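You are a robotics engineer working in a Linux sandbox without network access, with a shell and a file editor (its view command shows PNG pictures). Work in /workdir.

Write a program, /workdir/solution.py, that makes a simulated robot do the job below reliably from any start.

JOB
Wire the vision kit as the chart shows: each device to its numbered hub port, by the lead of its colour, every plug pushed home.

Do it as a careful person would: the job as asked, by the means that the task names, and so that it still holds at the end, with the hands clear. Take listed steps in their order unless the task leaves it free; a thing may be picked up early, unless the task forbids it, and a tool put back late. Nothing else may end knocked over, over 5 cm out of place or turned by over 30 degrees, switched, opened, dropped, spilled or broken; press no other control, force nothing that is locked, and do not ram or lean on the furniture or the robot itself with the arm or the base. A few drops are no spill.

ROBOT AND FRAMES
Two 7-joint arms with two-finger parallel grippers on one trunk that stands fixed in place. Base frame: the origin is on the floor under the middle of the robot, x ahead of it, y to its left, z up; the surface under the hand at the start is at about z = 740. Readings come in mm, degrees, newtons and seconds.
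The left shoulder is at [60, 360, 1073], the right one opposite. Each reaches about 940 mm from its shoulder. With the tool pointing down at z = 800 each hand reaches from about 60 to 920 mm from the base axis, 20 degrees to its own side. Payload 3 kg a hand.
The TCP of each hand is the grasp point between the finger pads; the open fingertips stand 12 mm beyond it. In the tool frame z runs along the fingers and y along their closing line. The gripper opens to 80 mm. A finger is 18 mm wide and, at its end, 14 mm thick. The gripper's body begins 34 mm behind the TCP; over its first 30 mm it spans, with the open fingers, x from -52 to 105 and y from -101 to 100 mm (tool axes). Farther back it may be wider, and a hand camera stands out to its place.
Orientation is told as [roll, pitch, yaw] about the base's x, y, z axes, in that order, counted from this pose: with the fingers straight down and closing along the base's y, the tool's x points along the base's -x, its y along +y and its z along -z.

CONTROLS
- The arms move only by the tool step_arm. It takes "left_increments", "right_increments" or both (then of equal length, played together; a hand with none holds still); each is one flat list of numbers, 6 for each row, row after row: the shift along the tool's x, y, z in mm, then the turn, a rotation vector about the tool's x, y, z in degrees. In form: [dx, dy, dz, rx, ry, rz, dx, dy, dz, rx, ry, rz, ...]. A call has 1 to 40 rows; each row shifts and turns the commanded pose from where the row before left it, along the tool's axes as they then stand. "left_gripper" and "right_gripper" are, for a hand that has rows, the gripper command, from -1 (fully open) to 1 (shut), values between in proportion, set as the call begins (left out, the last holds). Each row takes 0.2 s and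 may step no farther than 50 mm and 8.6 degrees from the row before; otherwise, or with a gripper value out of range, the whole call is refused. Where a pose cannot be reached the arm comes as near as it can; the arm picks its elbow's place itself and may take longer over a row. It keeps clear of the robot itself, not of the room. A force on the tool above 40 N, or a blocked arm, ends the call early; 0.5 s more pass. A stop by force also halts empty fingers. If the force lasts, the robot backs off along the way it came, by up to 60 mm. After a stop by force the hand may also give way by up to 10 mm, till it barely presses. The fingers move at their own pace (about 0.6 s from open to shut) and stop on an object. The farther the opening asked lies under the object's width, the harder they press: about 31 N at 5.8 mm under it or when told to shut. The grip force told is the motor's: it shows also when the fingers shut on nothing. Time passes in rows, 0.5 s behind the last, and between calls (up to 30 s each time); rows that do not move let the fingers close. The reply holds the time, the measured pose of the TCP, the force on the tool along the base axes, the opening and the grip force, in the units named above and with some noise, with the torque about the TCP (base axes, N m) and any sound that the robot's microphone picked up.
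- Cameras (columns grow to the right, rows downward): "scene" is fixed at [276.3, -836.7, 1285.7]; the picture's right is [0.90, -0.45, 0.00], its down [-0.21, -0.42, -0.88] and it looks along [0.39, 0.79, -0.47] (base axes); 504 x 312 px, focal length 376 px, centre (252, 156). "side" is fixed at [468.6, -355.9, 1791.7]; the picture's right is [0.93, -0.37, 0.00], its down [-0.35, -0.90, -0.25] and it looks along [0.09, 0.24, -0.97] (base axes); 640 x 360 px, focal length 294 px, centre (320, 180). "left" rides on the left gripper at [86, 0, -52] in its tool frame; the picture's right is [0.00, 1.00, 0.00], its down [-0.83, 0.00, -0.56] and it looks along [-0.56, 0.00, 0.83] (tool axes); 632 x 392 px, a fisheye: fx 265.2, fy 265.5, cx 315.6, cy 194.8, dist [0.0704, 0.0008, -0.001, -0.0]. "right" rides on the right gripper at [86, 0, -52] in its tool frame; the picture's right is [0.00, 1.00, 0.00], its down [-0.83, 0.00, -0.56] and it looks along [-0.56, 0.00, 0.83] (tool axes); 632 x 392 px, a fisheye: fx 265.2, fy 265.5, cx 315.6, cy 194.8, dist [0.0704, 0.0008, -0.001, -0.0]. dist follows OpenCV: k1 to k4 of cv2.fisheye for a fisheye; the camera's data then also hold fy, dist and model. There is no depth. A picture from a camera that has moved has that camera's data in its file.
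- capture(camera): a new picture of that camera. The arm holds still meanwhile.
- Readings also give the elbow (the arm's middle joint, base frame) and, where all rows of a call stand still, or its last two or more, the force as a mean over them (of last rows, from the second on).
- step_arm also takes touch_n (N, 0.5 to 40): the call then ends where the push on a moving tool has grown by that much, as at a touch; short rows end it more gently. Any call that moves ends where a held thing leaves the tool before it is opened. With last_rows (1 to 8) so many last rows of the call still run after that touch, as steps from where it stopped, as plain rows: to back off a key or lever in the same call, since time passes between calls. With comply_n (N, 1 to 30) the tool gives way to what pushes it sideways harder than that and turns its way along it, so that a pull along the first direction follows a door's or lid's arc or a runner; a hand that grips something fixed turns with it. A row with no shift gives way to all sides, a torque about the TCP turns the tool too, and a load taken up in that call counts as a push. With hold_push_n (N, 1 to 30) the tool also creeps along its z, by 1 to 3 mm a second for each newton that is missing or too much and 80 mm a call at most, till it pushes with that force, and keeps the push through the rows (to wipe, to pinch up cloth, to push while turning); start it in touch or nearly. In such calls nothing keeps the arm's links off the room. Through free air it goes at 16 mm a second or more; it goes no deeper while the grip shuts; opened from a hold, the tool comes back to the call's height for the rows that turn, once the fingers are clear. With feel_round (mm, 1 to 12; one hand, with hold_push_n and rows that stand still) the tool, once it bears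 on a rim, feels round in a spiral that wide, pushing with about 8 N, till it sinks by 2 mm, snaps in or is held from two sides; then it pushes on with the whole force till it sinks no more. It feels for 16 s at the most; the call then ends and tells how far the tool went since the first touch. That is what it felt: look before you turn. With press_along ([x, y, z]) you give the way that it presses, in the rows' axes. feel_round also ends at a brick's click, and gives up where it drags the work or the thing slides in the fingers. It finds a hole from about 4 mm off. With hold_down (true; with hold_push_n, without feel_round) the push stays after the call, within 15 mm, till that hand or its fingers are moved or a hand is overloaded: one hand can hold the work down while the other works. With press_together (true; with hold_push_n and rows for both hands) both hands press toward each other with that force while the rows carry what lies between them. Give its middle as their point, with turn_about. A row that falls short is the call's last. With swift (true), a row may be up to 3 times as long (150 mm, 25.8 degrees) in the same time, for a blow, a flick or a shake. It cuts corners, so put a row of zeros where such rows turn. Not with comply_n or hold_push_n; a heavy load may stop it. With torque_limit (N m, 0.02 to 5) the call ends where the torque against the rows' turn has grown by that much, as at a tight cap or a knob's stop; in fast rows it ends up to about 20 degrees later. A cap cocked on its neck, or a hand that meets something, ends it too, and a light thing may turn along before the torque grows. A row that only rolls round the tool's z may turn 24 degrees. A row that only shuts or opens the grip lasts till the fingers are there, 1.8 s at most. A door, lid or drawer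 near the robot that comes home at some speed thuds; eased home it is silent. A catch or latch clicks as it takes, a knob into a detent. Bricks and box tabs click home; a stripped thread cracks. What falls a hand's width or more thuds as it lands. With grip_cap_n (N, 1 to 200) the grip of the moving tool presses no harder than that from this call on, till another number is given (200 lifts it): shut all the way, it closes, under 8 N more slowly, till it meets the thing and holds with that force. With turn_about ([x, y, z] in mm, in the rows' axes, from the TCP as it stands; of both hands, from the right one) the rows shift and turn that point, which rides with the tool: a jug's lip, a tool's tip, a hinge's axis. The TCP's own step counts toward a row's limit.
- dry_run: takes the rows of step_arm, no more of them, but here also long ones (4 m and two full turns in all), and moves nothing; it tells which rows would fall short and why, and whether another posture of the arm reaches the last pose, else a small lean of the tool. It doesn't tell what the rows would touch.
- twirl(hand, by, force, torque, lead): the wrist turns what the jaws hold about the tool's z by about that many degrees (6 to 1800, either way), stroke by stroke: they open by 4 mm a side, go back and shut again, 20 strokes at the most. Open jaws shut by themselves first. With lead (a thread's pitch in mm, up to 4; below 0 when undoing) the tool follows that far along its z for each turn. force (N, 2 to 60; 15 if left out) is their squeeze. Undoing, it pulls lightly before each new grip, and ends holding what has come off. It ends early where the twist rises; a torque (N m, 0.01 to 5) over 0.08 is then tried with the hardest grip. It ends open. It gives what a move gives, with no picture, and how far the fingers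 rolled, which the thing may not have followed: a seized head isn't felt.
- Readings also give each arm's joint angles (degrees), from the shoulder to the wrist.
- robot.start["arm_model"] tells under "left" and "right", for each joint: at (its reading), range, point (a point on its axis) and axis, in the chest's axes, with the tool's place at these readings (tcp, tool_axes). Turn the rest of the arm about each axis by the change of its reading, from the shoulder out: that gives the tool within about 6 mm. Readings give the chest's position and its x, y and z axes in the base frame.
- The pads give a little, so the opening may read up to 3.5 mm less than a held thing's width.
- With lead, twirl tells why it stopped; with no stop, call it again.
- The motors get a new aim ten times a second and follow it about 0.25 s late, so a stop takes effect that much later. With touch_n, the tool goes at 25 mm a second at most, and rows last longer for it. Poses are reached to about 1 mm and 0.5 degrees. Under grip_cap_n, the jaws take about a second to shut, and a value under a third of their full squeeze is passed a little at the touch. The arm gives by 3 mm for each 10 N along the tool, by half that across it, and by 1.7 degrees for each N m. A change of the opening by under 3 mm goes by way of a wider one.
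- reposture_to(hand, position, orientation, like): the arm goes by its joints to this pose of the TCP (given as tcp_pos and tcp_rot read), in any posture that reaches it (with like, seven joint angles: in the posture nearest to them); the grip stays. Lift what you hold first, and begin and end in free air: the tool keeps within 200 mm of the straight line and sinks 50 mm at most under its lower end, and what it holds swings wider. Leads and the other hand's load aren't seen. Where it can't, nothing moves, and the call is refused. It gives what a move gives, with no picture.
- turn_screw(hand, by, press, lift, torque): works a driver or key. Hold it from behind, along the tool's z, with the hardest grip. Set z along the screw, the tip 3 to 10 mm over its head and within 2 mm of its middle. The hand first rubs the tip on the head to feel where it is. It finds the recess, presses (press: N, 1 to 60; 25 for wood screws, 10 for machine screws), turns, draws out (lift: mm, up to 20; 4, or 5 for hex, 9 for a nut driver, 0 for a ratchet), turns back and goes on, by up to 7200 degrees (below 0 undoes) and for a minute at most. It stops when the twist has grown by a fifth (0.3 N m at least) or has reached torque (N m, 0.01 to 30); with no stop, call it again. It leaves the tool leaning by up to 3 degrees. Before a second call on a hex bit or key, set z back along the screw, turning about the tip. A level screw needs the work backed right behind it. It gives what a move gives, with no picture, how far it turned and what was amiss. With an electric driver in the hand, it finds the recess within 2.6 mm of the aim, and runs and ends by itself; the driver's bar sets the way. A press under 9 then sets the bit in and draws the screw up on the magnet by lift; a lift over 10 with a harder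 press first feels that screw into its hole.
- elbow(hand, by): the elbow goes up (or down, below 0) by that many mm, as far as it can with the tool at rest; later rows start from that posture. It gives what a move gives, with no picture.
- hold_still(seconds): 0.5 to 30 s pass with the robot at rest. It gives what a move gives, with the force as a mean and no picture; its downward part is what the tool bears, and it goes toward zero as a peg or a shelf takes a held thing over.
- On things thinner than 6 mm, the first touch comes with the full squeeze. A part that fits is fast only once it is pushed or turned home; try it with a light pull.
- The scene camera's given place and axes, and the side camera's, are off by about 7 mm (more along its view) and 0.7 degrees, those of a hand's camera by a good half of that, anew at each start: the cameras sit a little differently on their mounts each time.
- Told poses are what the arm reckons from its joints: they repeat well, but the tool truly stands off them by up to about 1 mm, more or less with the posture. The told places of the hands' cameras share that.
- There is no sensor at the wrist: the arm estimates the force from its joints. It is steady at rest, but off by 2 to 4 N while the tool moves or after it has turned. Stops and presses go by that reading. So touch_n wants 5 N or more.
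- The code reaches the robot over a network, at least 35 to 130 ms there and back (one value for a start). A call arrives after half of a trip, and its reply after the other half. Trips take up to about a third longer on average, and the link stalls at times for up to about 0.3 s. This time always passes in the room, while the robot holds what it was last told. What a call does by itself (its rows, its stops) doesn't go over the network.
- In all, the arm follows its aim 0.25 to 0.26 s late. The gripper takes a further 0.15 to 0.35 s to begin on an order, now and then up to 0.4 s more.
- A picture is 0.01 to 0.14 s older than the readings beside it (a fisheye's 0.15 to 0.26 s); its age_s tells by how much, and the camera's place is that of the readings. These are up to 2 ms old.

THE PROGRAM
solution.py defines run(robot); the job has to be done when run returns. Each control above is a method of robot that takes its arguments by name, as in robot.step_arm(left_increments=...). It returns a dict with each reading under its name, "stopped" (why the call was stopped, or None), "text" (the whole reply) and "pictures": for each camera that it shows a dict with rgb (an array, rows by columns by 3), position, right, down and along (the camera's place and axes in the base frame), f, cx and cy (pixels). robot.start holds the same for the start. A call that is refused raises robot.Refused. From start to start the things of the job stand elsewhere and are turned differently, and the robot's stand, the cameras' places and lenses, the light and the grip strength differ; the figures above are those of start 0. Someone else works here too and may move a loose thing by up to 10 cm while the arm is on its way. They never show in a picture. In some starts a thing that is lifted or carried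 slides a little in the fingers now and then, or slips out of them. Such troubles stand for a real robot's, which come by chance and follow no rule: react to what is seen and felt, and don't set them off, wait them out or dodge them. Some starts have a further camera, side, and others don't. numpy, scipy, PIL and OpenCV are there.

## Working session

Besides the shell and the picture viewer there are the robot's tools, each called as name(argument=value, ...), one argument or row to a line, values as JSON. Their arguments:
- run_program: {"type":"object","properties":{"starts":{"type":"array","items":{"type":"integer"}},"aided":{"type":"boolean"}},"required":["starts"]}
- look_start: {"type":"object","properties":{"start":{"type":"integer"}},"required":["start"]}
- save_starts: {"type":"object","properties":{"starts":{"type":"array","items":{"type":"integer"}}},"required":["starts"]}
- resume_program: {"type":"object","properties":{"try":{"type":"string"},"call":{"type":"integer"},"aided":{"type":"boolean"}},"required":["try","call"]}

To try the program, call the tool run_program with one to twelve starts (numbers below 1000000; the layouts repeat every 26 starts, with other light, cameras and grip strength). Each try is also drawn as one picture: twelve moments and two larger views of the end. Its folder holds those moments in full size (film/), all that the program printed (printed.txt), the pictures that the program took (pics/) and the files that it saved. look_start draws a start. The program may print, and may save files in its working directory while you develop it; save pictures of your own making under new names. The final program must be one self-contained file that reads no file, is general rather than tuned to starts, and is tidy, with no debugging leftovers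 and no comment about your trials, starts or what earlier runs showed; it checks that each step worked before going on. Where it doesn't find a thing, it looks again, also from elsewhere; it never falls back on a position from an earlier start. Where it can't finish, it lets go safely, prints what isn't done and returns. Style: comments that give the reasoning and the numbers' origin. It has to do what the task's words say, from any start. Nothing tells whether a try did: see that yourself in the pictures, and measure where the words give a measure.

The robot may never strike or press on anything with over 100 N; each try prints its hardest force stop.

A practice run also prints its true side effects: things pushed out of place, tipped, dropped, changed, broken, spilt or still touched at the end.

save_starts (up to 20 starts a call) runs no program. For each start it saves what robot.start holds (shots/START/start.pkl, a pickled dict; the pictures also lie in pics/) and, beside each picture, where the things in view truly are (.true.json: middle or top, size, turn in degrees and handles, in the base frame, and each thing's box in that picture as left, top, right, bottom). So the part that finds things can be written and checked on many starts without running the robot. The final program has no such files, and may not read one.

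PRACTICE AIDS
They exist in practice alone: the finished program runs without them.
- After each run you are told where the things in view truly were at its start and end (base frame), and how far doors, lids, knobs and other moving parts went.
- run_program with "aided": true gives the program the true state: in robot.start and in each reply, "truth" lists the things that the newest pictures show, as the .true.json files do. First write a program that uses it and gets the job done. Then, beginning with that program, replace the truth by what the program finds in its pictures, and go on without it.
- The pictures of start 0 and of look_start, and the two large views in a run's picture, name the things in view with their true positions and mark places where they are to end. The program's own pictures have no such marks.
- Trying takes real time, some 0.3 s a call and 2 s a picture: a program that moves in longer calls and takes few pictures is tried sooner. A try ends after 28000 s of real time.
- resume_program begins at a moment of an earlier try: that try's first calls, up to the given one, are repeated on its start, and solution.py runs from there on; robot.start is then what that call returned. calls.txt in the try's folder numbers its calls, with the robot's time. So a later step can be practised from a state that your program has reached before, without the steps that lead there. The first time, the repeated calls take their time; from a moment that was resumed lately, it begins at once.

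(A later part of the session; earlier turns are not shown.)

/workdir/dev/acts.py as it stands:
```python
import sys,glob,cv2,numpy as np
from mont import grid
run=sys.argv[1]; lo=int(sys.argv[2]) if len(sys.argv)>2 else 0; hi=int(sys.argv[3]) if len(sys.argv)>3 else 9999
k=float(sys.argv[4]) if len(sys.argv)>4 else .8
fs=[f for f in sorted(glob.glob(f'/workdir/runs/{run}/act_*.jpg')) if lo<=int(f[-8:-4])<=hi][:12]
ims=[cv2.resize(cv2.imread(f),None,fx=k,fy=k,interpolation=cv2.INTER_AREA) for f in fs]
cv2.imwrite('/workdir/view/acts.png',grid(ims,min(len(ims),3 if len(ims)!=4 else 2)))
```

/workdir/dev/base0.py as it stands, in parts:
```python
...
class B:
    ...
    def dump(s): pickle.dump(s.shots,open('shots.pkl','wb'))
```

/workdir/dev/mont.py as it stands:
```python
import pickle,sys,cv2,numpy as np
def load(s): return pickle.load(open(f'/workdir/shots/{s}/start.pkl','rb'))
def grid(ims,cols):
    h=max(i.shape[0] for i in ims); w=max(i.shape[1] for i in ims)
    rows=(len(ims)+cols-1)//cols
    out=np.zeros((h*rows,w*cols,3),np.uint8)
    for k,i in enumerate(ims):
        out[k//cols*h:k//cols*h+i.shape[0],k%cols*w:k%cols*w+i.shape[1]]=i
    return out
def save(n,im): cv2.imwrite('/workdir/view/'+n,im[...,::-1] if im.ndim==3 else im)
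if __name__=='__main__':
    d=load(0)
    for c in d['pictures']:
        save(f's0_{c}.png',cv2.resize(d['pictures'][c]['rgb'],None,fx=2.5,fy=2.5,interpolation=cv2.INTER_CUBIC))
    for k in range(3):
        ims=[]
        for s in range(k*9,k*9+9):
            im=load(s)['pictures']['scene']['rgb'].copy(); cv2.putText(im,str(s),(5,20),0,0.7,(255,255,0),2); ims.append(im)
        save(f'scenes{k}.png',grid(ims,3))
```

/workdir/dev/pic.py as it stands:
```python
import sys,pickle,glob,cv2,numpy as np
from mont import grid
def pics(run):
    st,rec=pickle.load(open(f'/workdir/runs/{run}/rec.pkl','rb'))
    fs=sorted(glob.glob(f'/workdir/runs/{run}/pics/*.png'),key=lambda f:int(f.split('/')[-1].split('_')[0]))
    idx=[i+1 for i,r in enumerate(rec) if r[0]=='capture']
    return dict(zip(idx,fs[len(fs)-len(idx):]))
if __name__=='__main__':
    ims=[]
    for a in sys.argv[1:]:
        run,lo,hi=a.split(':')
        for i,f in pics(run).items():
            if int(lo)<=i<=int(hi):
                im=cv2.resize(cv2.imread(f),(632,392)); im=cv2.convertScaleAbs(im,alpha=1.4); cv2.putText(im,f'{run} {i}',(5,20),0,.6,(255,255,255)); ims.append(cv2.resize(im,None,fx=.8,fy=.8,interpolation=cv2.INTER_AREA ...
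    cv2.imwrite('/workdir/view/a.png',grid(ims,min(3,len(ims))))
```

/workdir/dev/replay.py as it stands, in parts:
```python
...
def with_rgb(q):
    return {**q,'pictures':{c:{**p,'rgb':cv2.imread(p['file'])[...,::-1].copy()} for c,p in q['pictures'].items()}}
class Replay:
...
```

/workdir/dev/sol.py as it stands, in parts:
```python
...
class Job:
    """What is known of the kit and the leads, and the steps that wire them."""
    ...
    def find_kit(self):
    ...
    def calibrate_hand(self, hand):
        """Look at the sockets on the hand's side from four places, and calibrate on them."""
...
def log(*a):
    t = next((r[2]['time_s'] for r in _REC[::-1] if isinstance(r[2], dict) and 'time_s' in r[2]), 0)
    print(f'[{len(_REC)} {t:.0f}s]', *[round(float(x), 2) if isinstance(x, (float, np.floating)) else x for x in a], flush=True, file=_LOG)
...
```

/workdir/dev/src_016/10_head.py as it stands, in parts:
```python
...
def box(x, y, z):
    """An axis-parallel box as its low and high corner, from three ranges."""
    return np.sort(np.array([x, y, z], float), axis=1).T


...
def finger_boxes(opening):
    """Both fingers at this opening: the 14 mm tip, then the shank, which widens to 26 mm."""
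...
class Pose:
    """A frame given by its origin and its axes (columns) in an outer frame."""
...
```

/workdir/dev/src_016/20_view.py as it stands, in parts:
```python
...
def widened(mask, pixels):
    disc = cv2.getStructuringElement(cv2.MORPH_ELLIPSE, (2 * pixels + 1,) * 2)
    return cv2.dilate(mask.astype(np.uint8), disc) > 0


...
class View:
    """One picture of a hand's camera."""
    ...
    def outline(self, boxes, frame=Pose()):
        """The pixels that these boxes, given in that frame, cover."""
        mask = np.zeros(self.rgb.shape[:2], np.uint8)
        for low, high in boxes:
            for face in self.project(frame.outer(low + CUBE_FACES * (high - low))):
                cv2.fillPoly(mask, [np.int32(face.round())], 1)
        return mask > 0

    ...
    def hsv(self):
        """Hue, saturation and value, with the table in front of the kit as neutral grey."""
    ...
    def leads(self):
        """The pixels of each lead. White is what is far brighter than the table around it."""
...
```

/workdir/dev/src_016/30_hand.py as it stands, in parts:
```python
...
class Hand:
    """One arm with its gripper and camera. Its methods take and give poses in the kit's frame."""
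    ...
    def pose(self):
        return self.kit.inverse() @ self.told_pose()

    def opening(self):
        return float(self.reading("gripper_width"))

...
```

View /workdir/view/a.png

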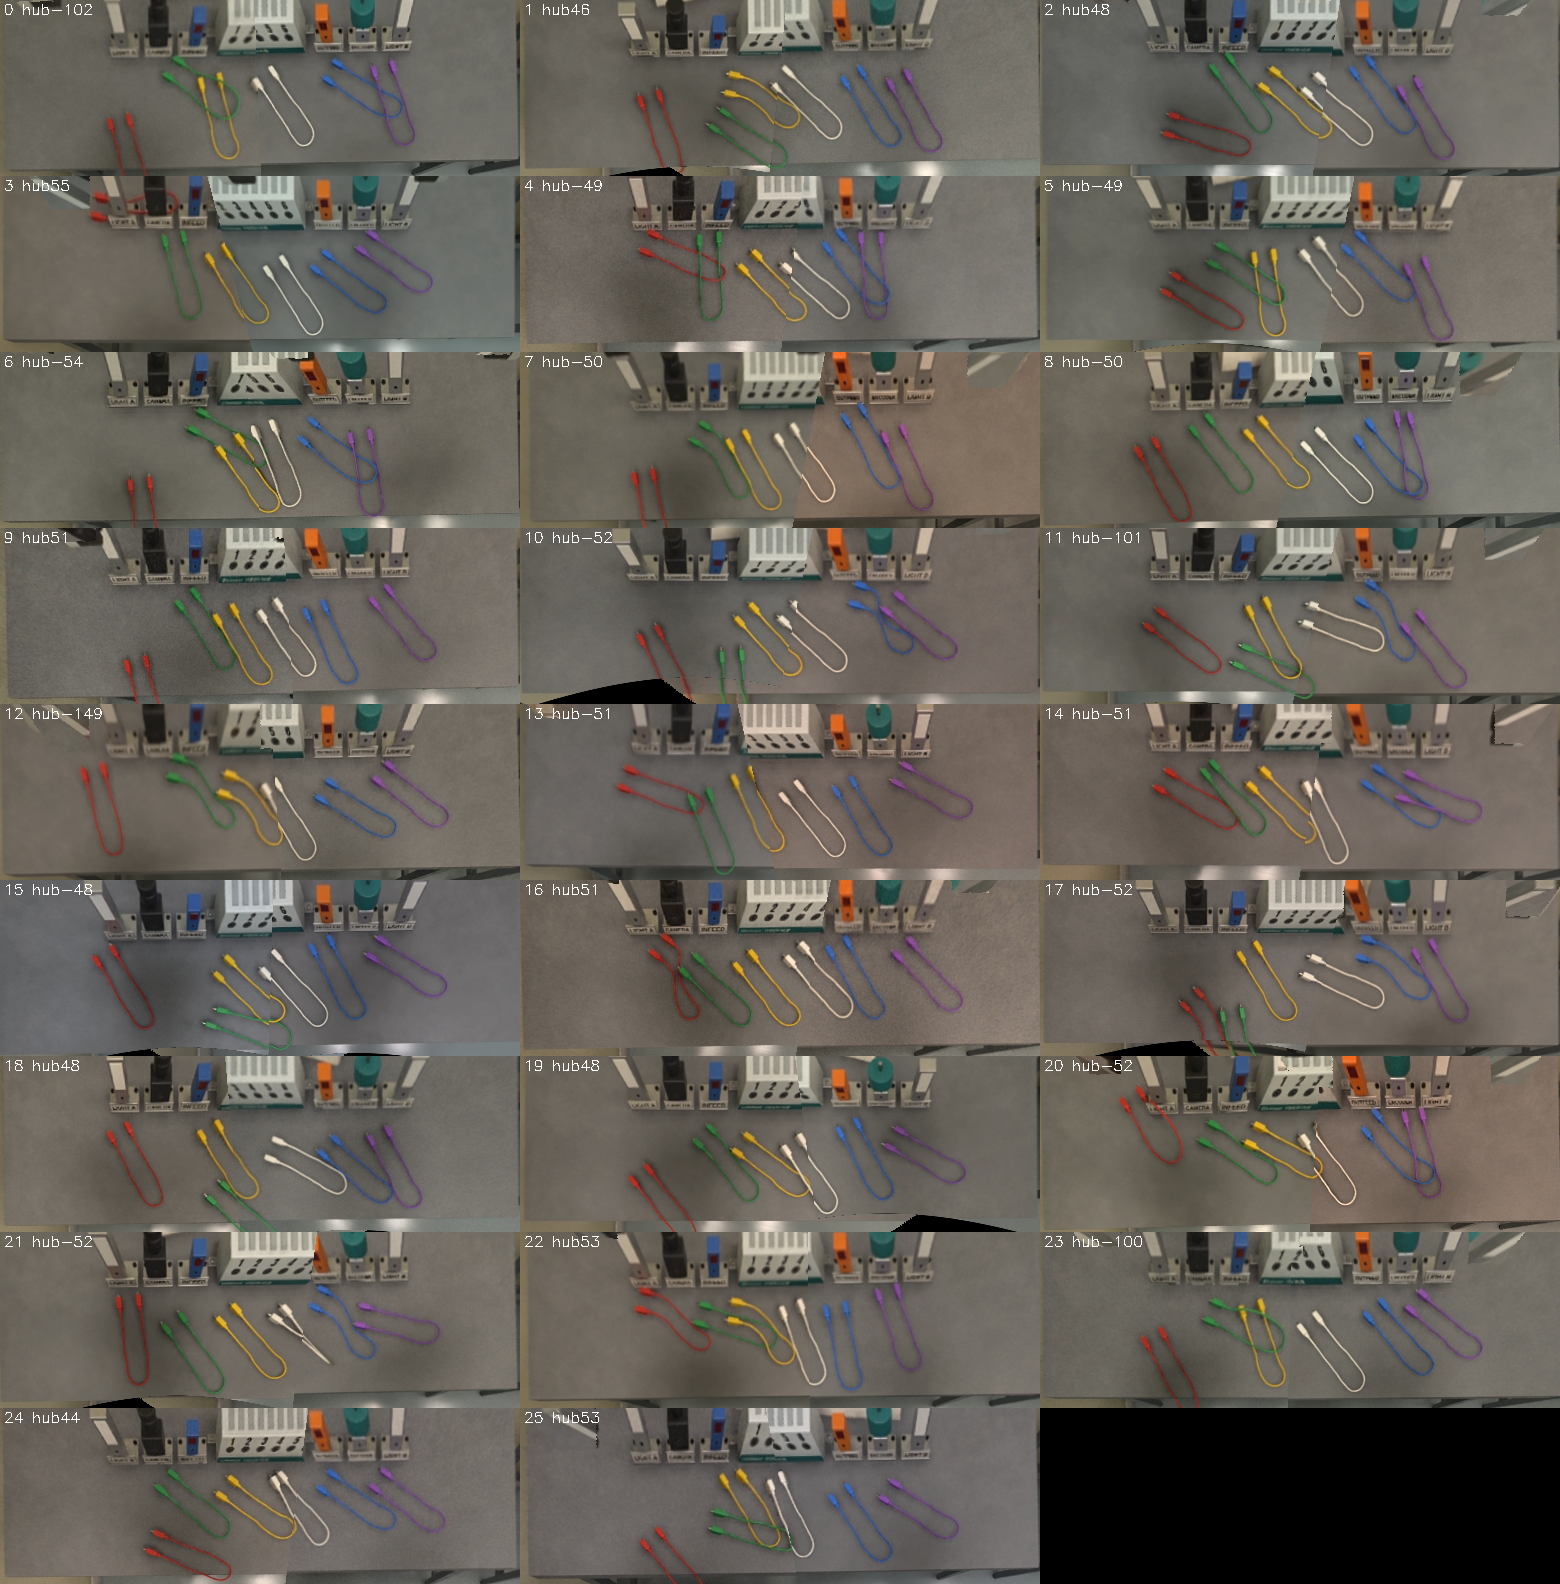

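```bash
cd /workdir/dev && grep -B4 'FAILED' ../runs/016_start11/log.txt ../runs/016_start0/log.txt -h | cut -c1-200; grep -h fills ../runs/016_start*/log.txt | awk '{print $4,$5,$6,$7}' | sort | uniq -c | sort -k2 | awk '{printf "%s; ", $0}' | tr -s ' ' | cut -c1-1500; python3 acts.py 016_start0 215 310 0.7; python3 pic.py 016_start11:87:87 016_start11:102:102 016_start0:278:278
```

```text
[85 130s] ACT 85 yellow sort left c2.3 [-244.9   21.4   13.4] yaw -39 tilt 0 open 31.5 -> [-250.   535.    13.4] -45 z 270.0
[88 143s]     hover 0.9 0.0 0.0
[90 146s]    ! step_arm None stopped in row 5 (left hand): the force on the tool changed by as much as was asked; the commanded pose now lies on the row's line
[90 146s]     blocked at [-0.1  0.3  2.7] [-0.2 -0.9  1.2]
[90 146s] FAILED take
--
[100 156s] ACT 100 yellow sort left c2.3 [-209.9    0.9   13.4] yaw -25 tilt 0 open 31.5 -> [-250.   535.    13.4] -135 z 280.0
[102 162s]     hover 0.82 0.0 0.0
[104 165s]    ! step_arm None stopped in row 5 (left hand): the force on the tool changed by as much as was asked; the commanded pose now lies on the row's line
[104 165s]     blocked at [ 0.1 -0.7  2.5] [-0.1  0.6  1.6]
[104 165s] FAILED take
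--
[276 475s] ACT 276 purple HUB 5 right c2.9 [ -97.5 -282.    16.6] yaw -37 tilt 25 open 46.16 -> [-38.5 -51.   54.6] 0 z 200.0
[278 478s]     hover 3.68 0.0 0.0
[280 482s]     down [0.3 0.2 0.2] [ 2.7 -0.6 -0.3]
[281 484s]     grip 28.2 31.6 [0.3 0.1 0.1] [ 2.3  0.  -0.1]
[281 484s] FAILED take
--
[291 495s] ACT 291 purple HUB 5 right c5.9 [-100.  -284.1   16.1] yaw -36 tilt 25 open 46.16 -> [-38.5 -51.   54.6] 0 z 200.0
[293 499s]     hover 3.81 0.0 0.0
[295 502s]     down [-0.1  0.5  0.3] [ 2.5 -1.   0.4]
[296 504s]     grip 27.5 31.0 [-0.1  0.5  0.3] [ 2.4 -0.8 -0.1]
[296 504s] FAILED take
 1 HUB 2 0.7 0.0; 19 HUB 4 0.0 0.0; 1 HUB 4 0.0 0.02; 1 HUB 4 0.0 0.03; 2 HUB 4 0.0 0.14; 1 HUB 4 0.0 0.16; 1 HUB 4 0.0 0.17; 1 HUB 4 0.0 0.19; 1 HUB 4 0.0 0.21; 2 HUB 4 0.0 0.22; 1 HUB 4 0.0 0.24; 2 HUB 4 0.0 0.25; 7 HUB 4 0.0 0.27; 22 HUB 4 0.0 0.29; 21 INFEED 0.0 0.0 ; 10 INFEED 0.0 0.02 ; 1 INFEED 0.0 0.03 ; 2 INFEED 0.0 0.08 ; 1 INFEED 0.0 0.11 ; 1 INFEED 0.0 0.13 ; 1 INFEED 0.0 0.16 ; 3 INFEED 0.0 0.17 ; 13 INFEED 0.0 0.19 ; 2 INFEED 0.0 0.21 ; 9 INFEED 0.0 0.22 ; 12 INFEED 0.0 0.24 ; 5 INFEED 0.0 0.25 ; 1 INFEED 0.0 0.27 ; 1 OUTFEED 0.67 0.0 ; 1 OUTFEED 0.94 0.0 ; 
```

View /workdir/view/acts.png

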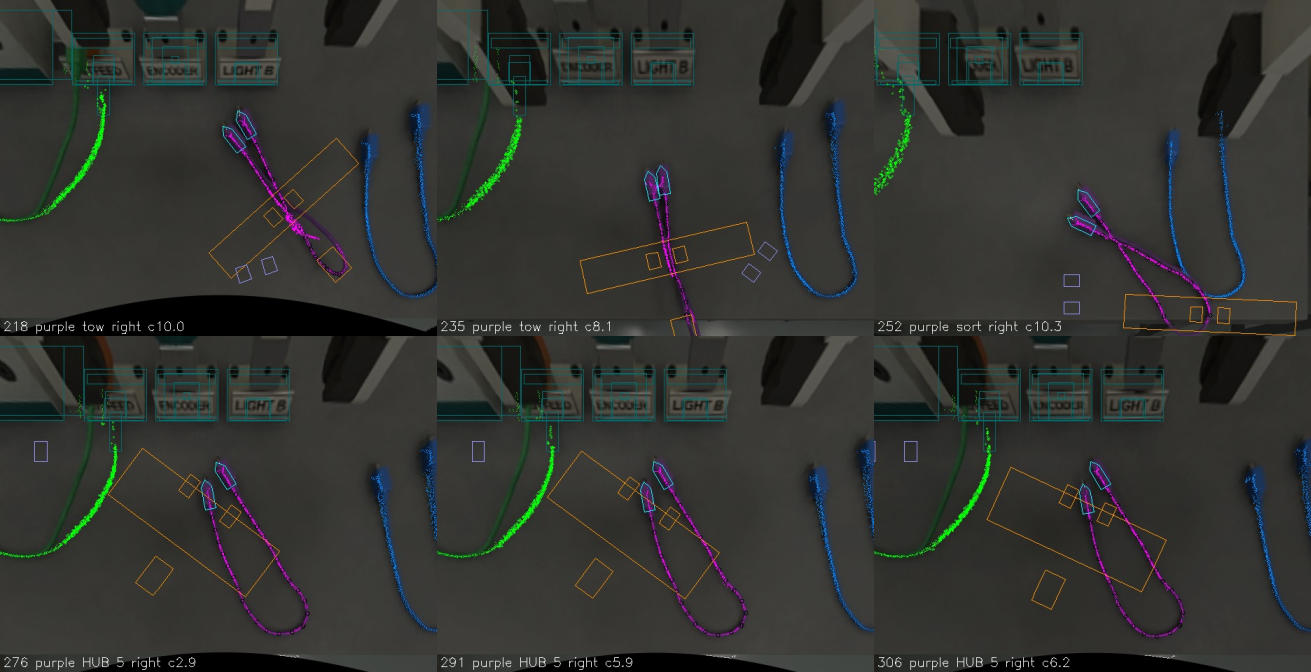

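View /workdir/view/a.png

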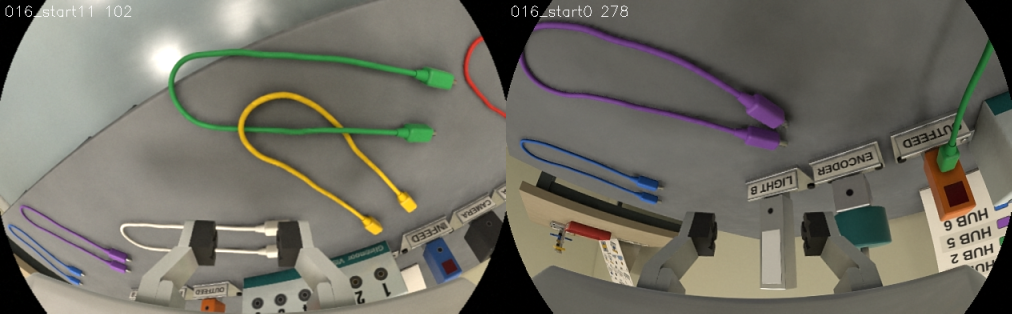

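```bash
cd /workdir/dev && cat > lands.py <<'E'
import sys,re,glob,cv2
from mont import grid
ims=[]
for d in sorted(glob.glob(f'/workdir/runs/{sys.argv[1]}_start*'),key=lambda d:int(d.split('start')[1])%26):
    pend=set()
    for l in open(d+'/log.txt'):
        m=re.search(r'^\[(\d+) .*(?:NOPLAN|ACT \d+) (\w+)( sort)?',l)
        if not m: continue
        if m[2] in pend:
            pend.discard(m[2]); im=cv2.imread(f'{d}/act_{int(m[1]):04d}.jpg')[100:,110:530]
            im=cv2.convertScaleAbs(cv2.resize(im,None,fx=.42,fy=.42,interpolation=cv2.INTER_AREA),alpha=1.5); cv2.putText(im,d.split('start')[1]+':'+m[1],(2,14),0,.45,(255,255,255)); ims.append(im)
        if m[3]: pend.add(m[2])
cv2.imwrite('/workdir/view/a.png',grid(ims,8))
E
python3 lands.py 016
```

```text
(no output)
```

View /workdir/view/a.png

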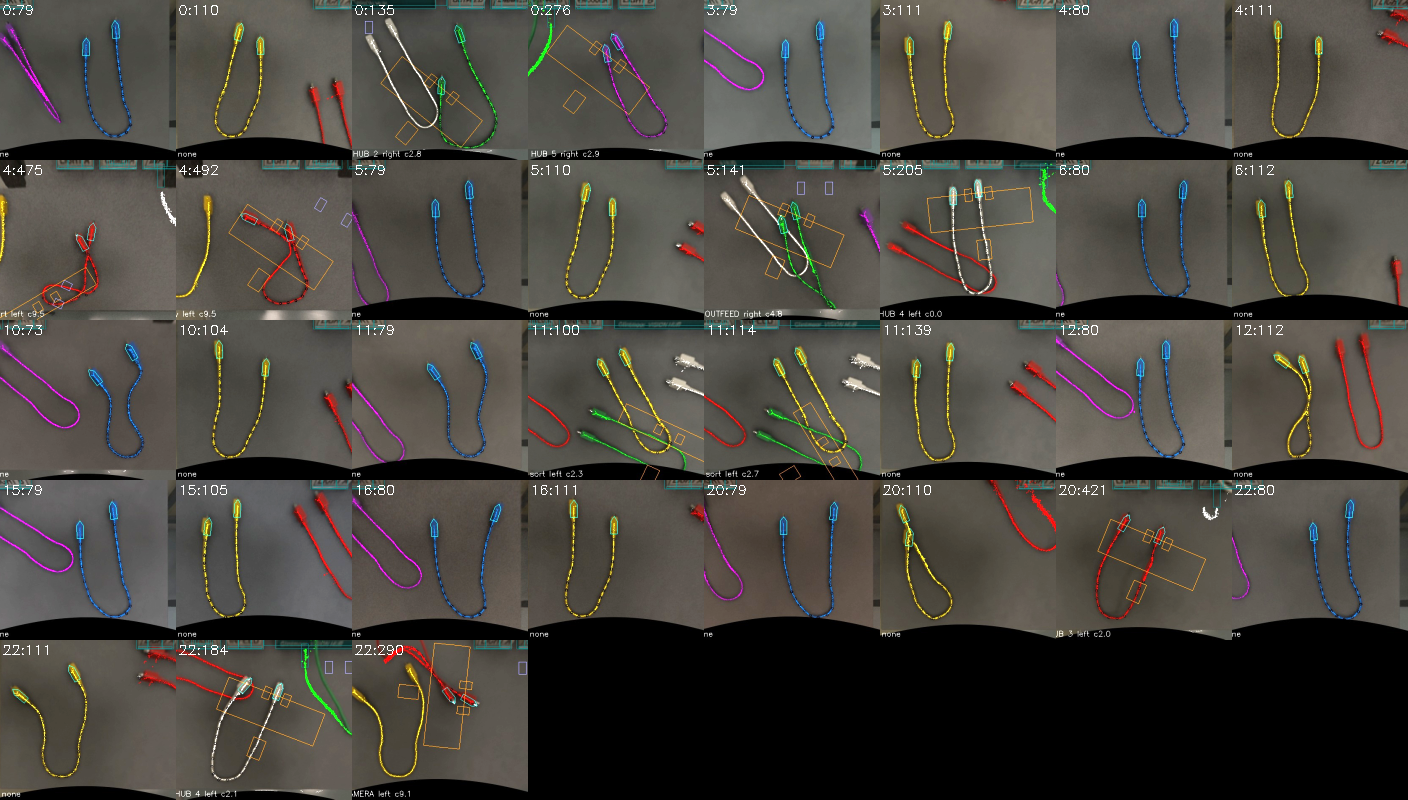

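```bash
cd /workdir/dev && python3 pic.py 016_start22:264:284; sed -n '/^\[265 /,/^\[290 /p' ../runs/016_start22/log.txt | cut -c1-200; python3 - <<'E'
import pickle
st,rec=pickle.load(open('/workdir/runs/016_start22/rec.pkl','rb'))
for i in range(270,284):
    n,kw,q=rec[i]; print(i+1,n,q.get('left_tcp_pos'),q.get('left_tcp_rot'),q.get('left_gripper_width'))
E
```

```text
[265 442s]     red [(0.77, -10, 346, 7, 97, 2), (0.96, -61, 350, 7, 94, 0)] [190, 195]
[265 442s]       sort 34 90
[265 442s]     plans [(2.4, 'HUB 3', False), (11.7, 'CAMERA', True)] [(18.3, 'lay', 350), (20.6, 'tow', 350), (10.7, 'sort', 350)]
[265 442s] ACT 265 red sort left c10.7 [-108.6  168.    13.4] yaw -58 tilt 0 open 18.0 -> [-250.   365.    13.4] -90 z 260.0
[267 448s]     hover 0.46 0.0 0.0
[269 451s]     down [-0.3 -0.3  0.6] [-0.1  0.4  0.5]
[271 454s]     grip 2.7 42.1 [ 0.1 -0.1 -0.3] [0.3 2.1 0.6]
[273 464s]     carried 2.7
[278 470s] order ['red', 'yellow', 'blue']
[284 477s]     red [(-0.23, 36, 319, 4, -36, 31), (-1.0, -90, 438, 143, 151, -40), (0.12, 54, 305, -1, 153, -30), (-0.75, -189, 412, 214, 174, -17), (-1.0, -158, 489, 193, 136, 34), (-0.1, -64, 307, 1
[290 486s]     red [(0.85, -91, 427, 7, -143, 1), (0.92, -102, 390, 7, -120, 3), (0.49, -77, 435, 10, 22, 13)] [205, 130]
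271 step_arm [679.9, 217.4, 753.4] [-0.2, 0.0, -58.3] 2.7
272 step_arm [553.5, 414.6, 832.4] [0.0, -0.1, -89.9] 2.7
273 step_arm [537.7, 414.7, 770.1] [0.0, -0.1, -89.9] 2.7
274 step_arm [538.9, 414.1, 755.1] [0.0, -0.1, -89.9] 2.7
275 step_arm [538.9, 414.2, 755.1] [0.0, -0.1, -89.9] 19.8
276 step_arm [537.9, 413.6, 775.0] [0.1, -0.1, -89.9] 19.8
277 step_arm [538.5, 414.6, 814.9] [0.1, -0.1, -89.9] 33.4
278 step_arm [538.5, 414.1, 910.1] [0.1, -0.1, -89.9] 33.8
279 step_arm [686.2, 583.9, 910.8] [0.1, 0.4, 0.1] 79.8
280 capture None None None
281 step_arm [594.9, 530.1, 909.2] [-0.2, -0.1, 0.1] 79.8
282 capture None None None
283 step_arm [685.6, 473.6, 910.5] [0.3, -0.2, 0.0] 79.8
284 capture None None None
```

View /workdir/view/a.png

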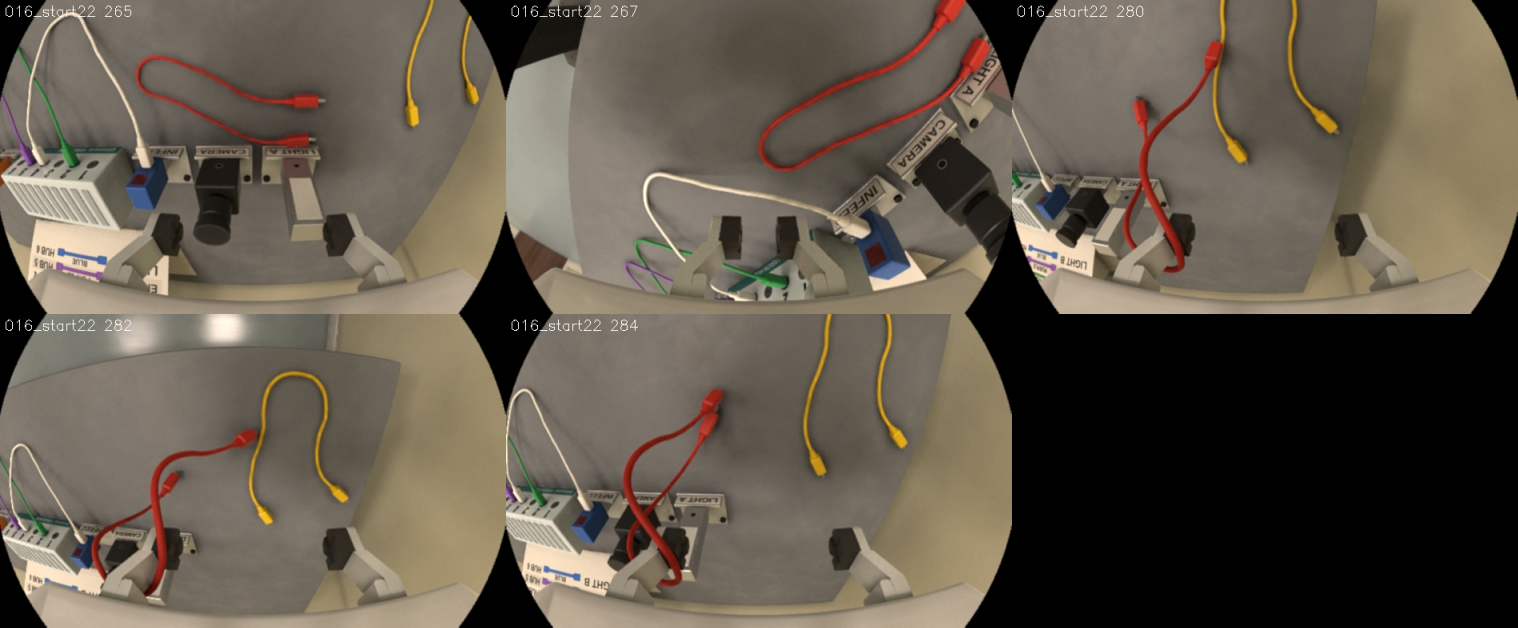

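```bash
cd /workdir/dev && cat > t_hook.py <<'E'
import sys,sol as S,numpy as np,cv2
from replay import *
for run in sys.argv[1:]:
    r=Replay(run); kit=S.Pose([790,0,740]); hands={n:S.Hand(r,n,kit) for n in('left','right')}; out=[]; base=[]
    for k,(n,kw,q) in enumerate(r.rec):
        if isinstance(q,str): continue
        if n=='capture' and kw['camera'] in hands:
            h=hands[kw['camera']]
            if h.opening()<30 or h.pose().at[2]<150 or r.rec[k-2][0]=='capture': continue
            v=S.View(h,with_rgb(q)['pictures'][h.name]); res=[]
            tint=np.any([m for c,m in v.leads.items()],axis=0)
            for side in (-1,1):
                half=v.opening/2
                pad=~S.widened(~v.outline([S.box((-8.8,8.8),(side*half,side*(half+9)),(S.PAD_BACK,9.5))],v.tool),4)
                fin=~S.widened(~v.outline(S.finger_boxes(v.opening)[(side+1)//2::2][:1],v.tool),4)
                res.append((int((tint&fin).sum()),int((pad&(v.hsv[...,2]>1.2)).sum())))
            base.append(np.max(res,axis=0))
            if np.max(res)>8: out.append((k+1,res))
        elif n!='capture' and 'left_tcp_pos' in q:
            for h in hands.values(): h.reply=q
    print(run,len(base),np.median(base,axis=0),out[:8])
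E
python3 t_hook.py 016_start22 016_start4 016_start0 016_start20 015_start{11,13,15,19,23,5}
```

```text
016_start22 28 [  0.  257.5] [(3, [(0, 13), (0, 354)]), (22, [(0, 106), (0, 102)]), (39, [(0, 10), (0, 347)]), (70, [(0, 66), (0, 86)]), (83, [(0, 151), (0, 364)]), (101, [(0, 78), (0, 121)]), (131, [(0, 229), (0, 326)]), (155, [(0, 187), (0, 356)])]
016_start4 37 [  0. 110.] [(3, [(0, 14), (68, 73)]), (22, [(21, 501), (0, 60)]), (39, [(0, 0), (0, 79)]), (70, [(0, 94), (0, 50)]), (101, [(0, 0), (0, 125)]), (133, [(0, 439), (0, 105)]), (146, [(0, 102), (0, 101)]), (166, [(0, 424), (0, 166)])]
016_start0 27 [  0. 333.] [(3, [(0, 123), (46, 433)]), (22, [(0, 298), (0, 312)]), (39, [(0, 30), (0, 367)]), (69, [(0, 246), (0, 333)]), (100, [(0, 89), (0, 218)]), (131, [(0, 46), (0, 363)]), (149, [(0, 170), (0, 381)]), (167, [(0, 8), (11, 388)])]
016_start20 44 [0. 1.] [(22, [(16, 33), (7, 10)]), (39, [(2, 0), (0, 220)]), (69, [(1, 48), (0, 0)]), (82, [(0, 10), (0, 0)]), (100, [(122, 0), (0, 0)]), (129, [(0, 28), (0, 0)]), (156, [(1, 64), (0, 102)]), (174, [(0, 31), (0, 256)])]
015_start11 15 [ 0. 43.] [(3, [(0, 0), (2, 33)]), (22, [(1, 30), (0, 43)]), (39, [(0, 0), (0, 20)]), (66, [(0, 13), (0, 304)]), (93, [(0, 0), (0, 16)]), (126, [(0, 0), (0, 283)]), (133, [(0, 0), (0, 16)]), (160, [(0, 29), (0, 354)])]
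015_start13 14 [  0.  372.5] [(22, [(0, 49), (0, 109)]), (41, [(0, 330), (1, 388)]), (54, [(0, 3), (0, 442)]), (81, [(0, 287), (2, 357)]), (106, [(0, 239), (162, 0)]), (149, [(0, 258), (0, 0)]), (156, [(0, 2), (0, 295)]), (163, [(0, 253), (0, 113)])]
015_start15 17 [0. 0.] [(22, [(0, 0), (0, 812)]), (39, [(0, 0), (0, 181)]), (52, [(0, 0), (0, 424)]), (79, [(0, 0), (0, 107)]), (179, [(0, 0), (0, 61)]), (193, [(0, 0), (0, 71)]), (224, [(0, 0), (0, 88)]), (304, [(0, 0), (283, 0)])]
015_start19 29 [0. 6.] [(22, [(3, 365), (0, 124)]), (52, [(0, 364), (0, 43)]), (104, [(0, 19), (0, 0)]), (153, [(0, 376), (0, 29)]), (239, [(0, 392), (0, 10)]), (252, [(0, 99), (0, 0)]), (345, [(0, 361), (0, 26)]), (450, [(0, 367), (0, 4)])]
015_start23 13 [ 0. 17.] [(3, [(0, 0), (1, 17)]), (22, [(0, 77), (0, 11)]), (39, [(0, 0), (0, 44)]), (79, [(0, 14), (0, 20)]), (105, [(0, 0), (542, 0)]), (149, [(0, 0), (0, 32)]), (210, [(0, 72), (0, 64)]), (244, [(0, 63), (0, 17)])]
015_start5 19 [  0. 114.] [(3, [(0, 14), (59, 188)]), (22, [(0, 0), (0, 10)]), (39, [(0, 30), (0, 205)]), (52, [(0, 0), (0, 45)]), (79, [(0, 55), (3, 210)]), (104, [(0, 200), (0, 2)]), (117, [(0, 0), (0, 63)]), (124, [(0, 16), (0, 144)])]
```

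```bash
cd /workdir/dev && cat > calib.py <<'E'
import sol as S,numpy as np,pickle,os
from replay import *
def job_of(run):
    """A calibrated Job on the replay of a run."""
    r=Replay(run); L=S.log; S.log=lambda *a:None
    j=S.Job(r); f=f'/workdir/runs/{run}/calib.pkl'
    if os.path.exists(f):
        for h,(k,m) in zip(j.hands,pickle.load(open(f,'rb'))): h.kit,h.mount=S.Pose(*k),S.Pose(*m)
    else:
        j.find_kit(); [j.calibrate_hand(h) for h in j.hands[::-1]]
        pickle.dump([((h.kit.at,h.kit.axes),(h.mount.at,h.mount.axes)) for h in j.hands],open(f,'wb'))
    j.wiring={'yellow':('LIGHT A','HUB 1'),'red':('CAMERA','HUB 3'),'white':('INFEED','HUB 4'),'green':('OUTFEED','HUB 2'),'purple':('ENCODER','HUB 5'),'blue':('LIGHT B','HUB 6')}
    S.log=L
    return r,j
def view_of(r,j,call):
    n,kw,q=r.rec[call-1]; h=next(h for h in j.hands if h.name==kw['camera'])
    h.reply=next(q for n,_,q in r.rec[:call][::-1] if n!='capture' and not isinstance(q,str))
    return S.View(h,with_rgb(q)['pictures'][h.name])
E
cat > t_hook.py <<'E'
from calib import *
from mont import grid
ims=[]
for a in sys.argv[1:]:
    run,c=a.split(':'); r,j=job_of(run); v=view_of(r,j,int(c)); im=cv2.convertScaleAbs(v.rgb[...,::-1],alpha=1.4)
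    im[S.widened(v.hidden,1)&~v.hidden]=(255,255,0); cv2.putText(im,a,(5,20),0,.6,(255,255,255)); ims.append(cv2.resize(im,None,fx=.8,fy=.8,interpolation=cv2.INTER_AREA))
cv2.imwrite('/workdir/view/a.png',grid(ims,3))
E
python3 t_hook.py 015_start13:106 015_start15:304 015_start23:105 016_start22:280 016_start20:100 015_start15:306
```

```text
(no output)
```

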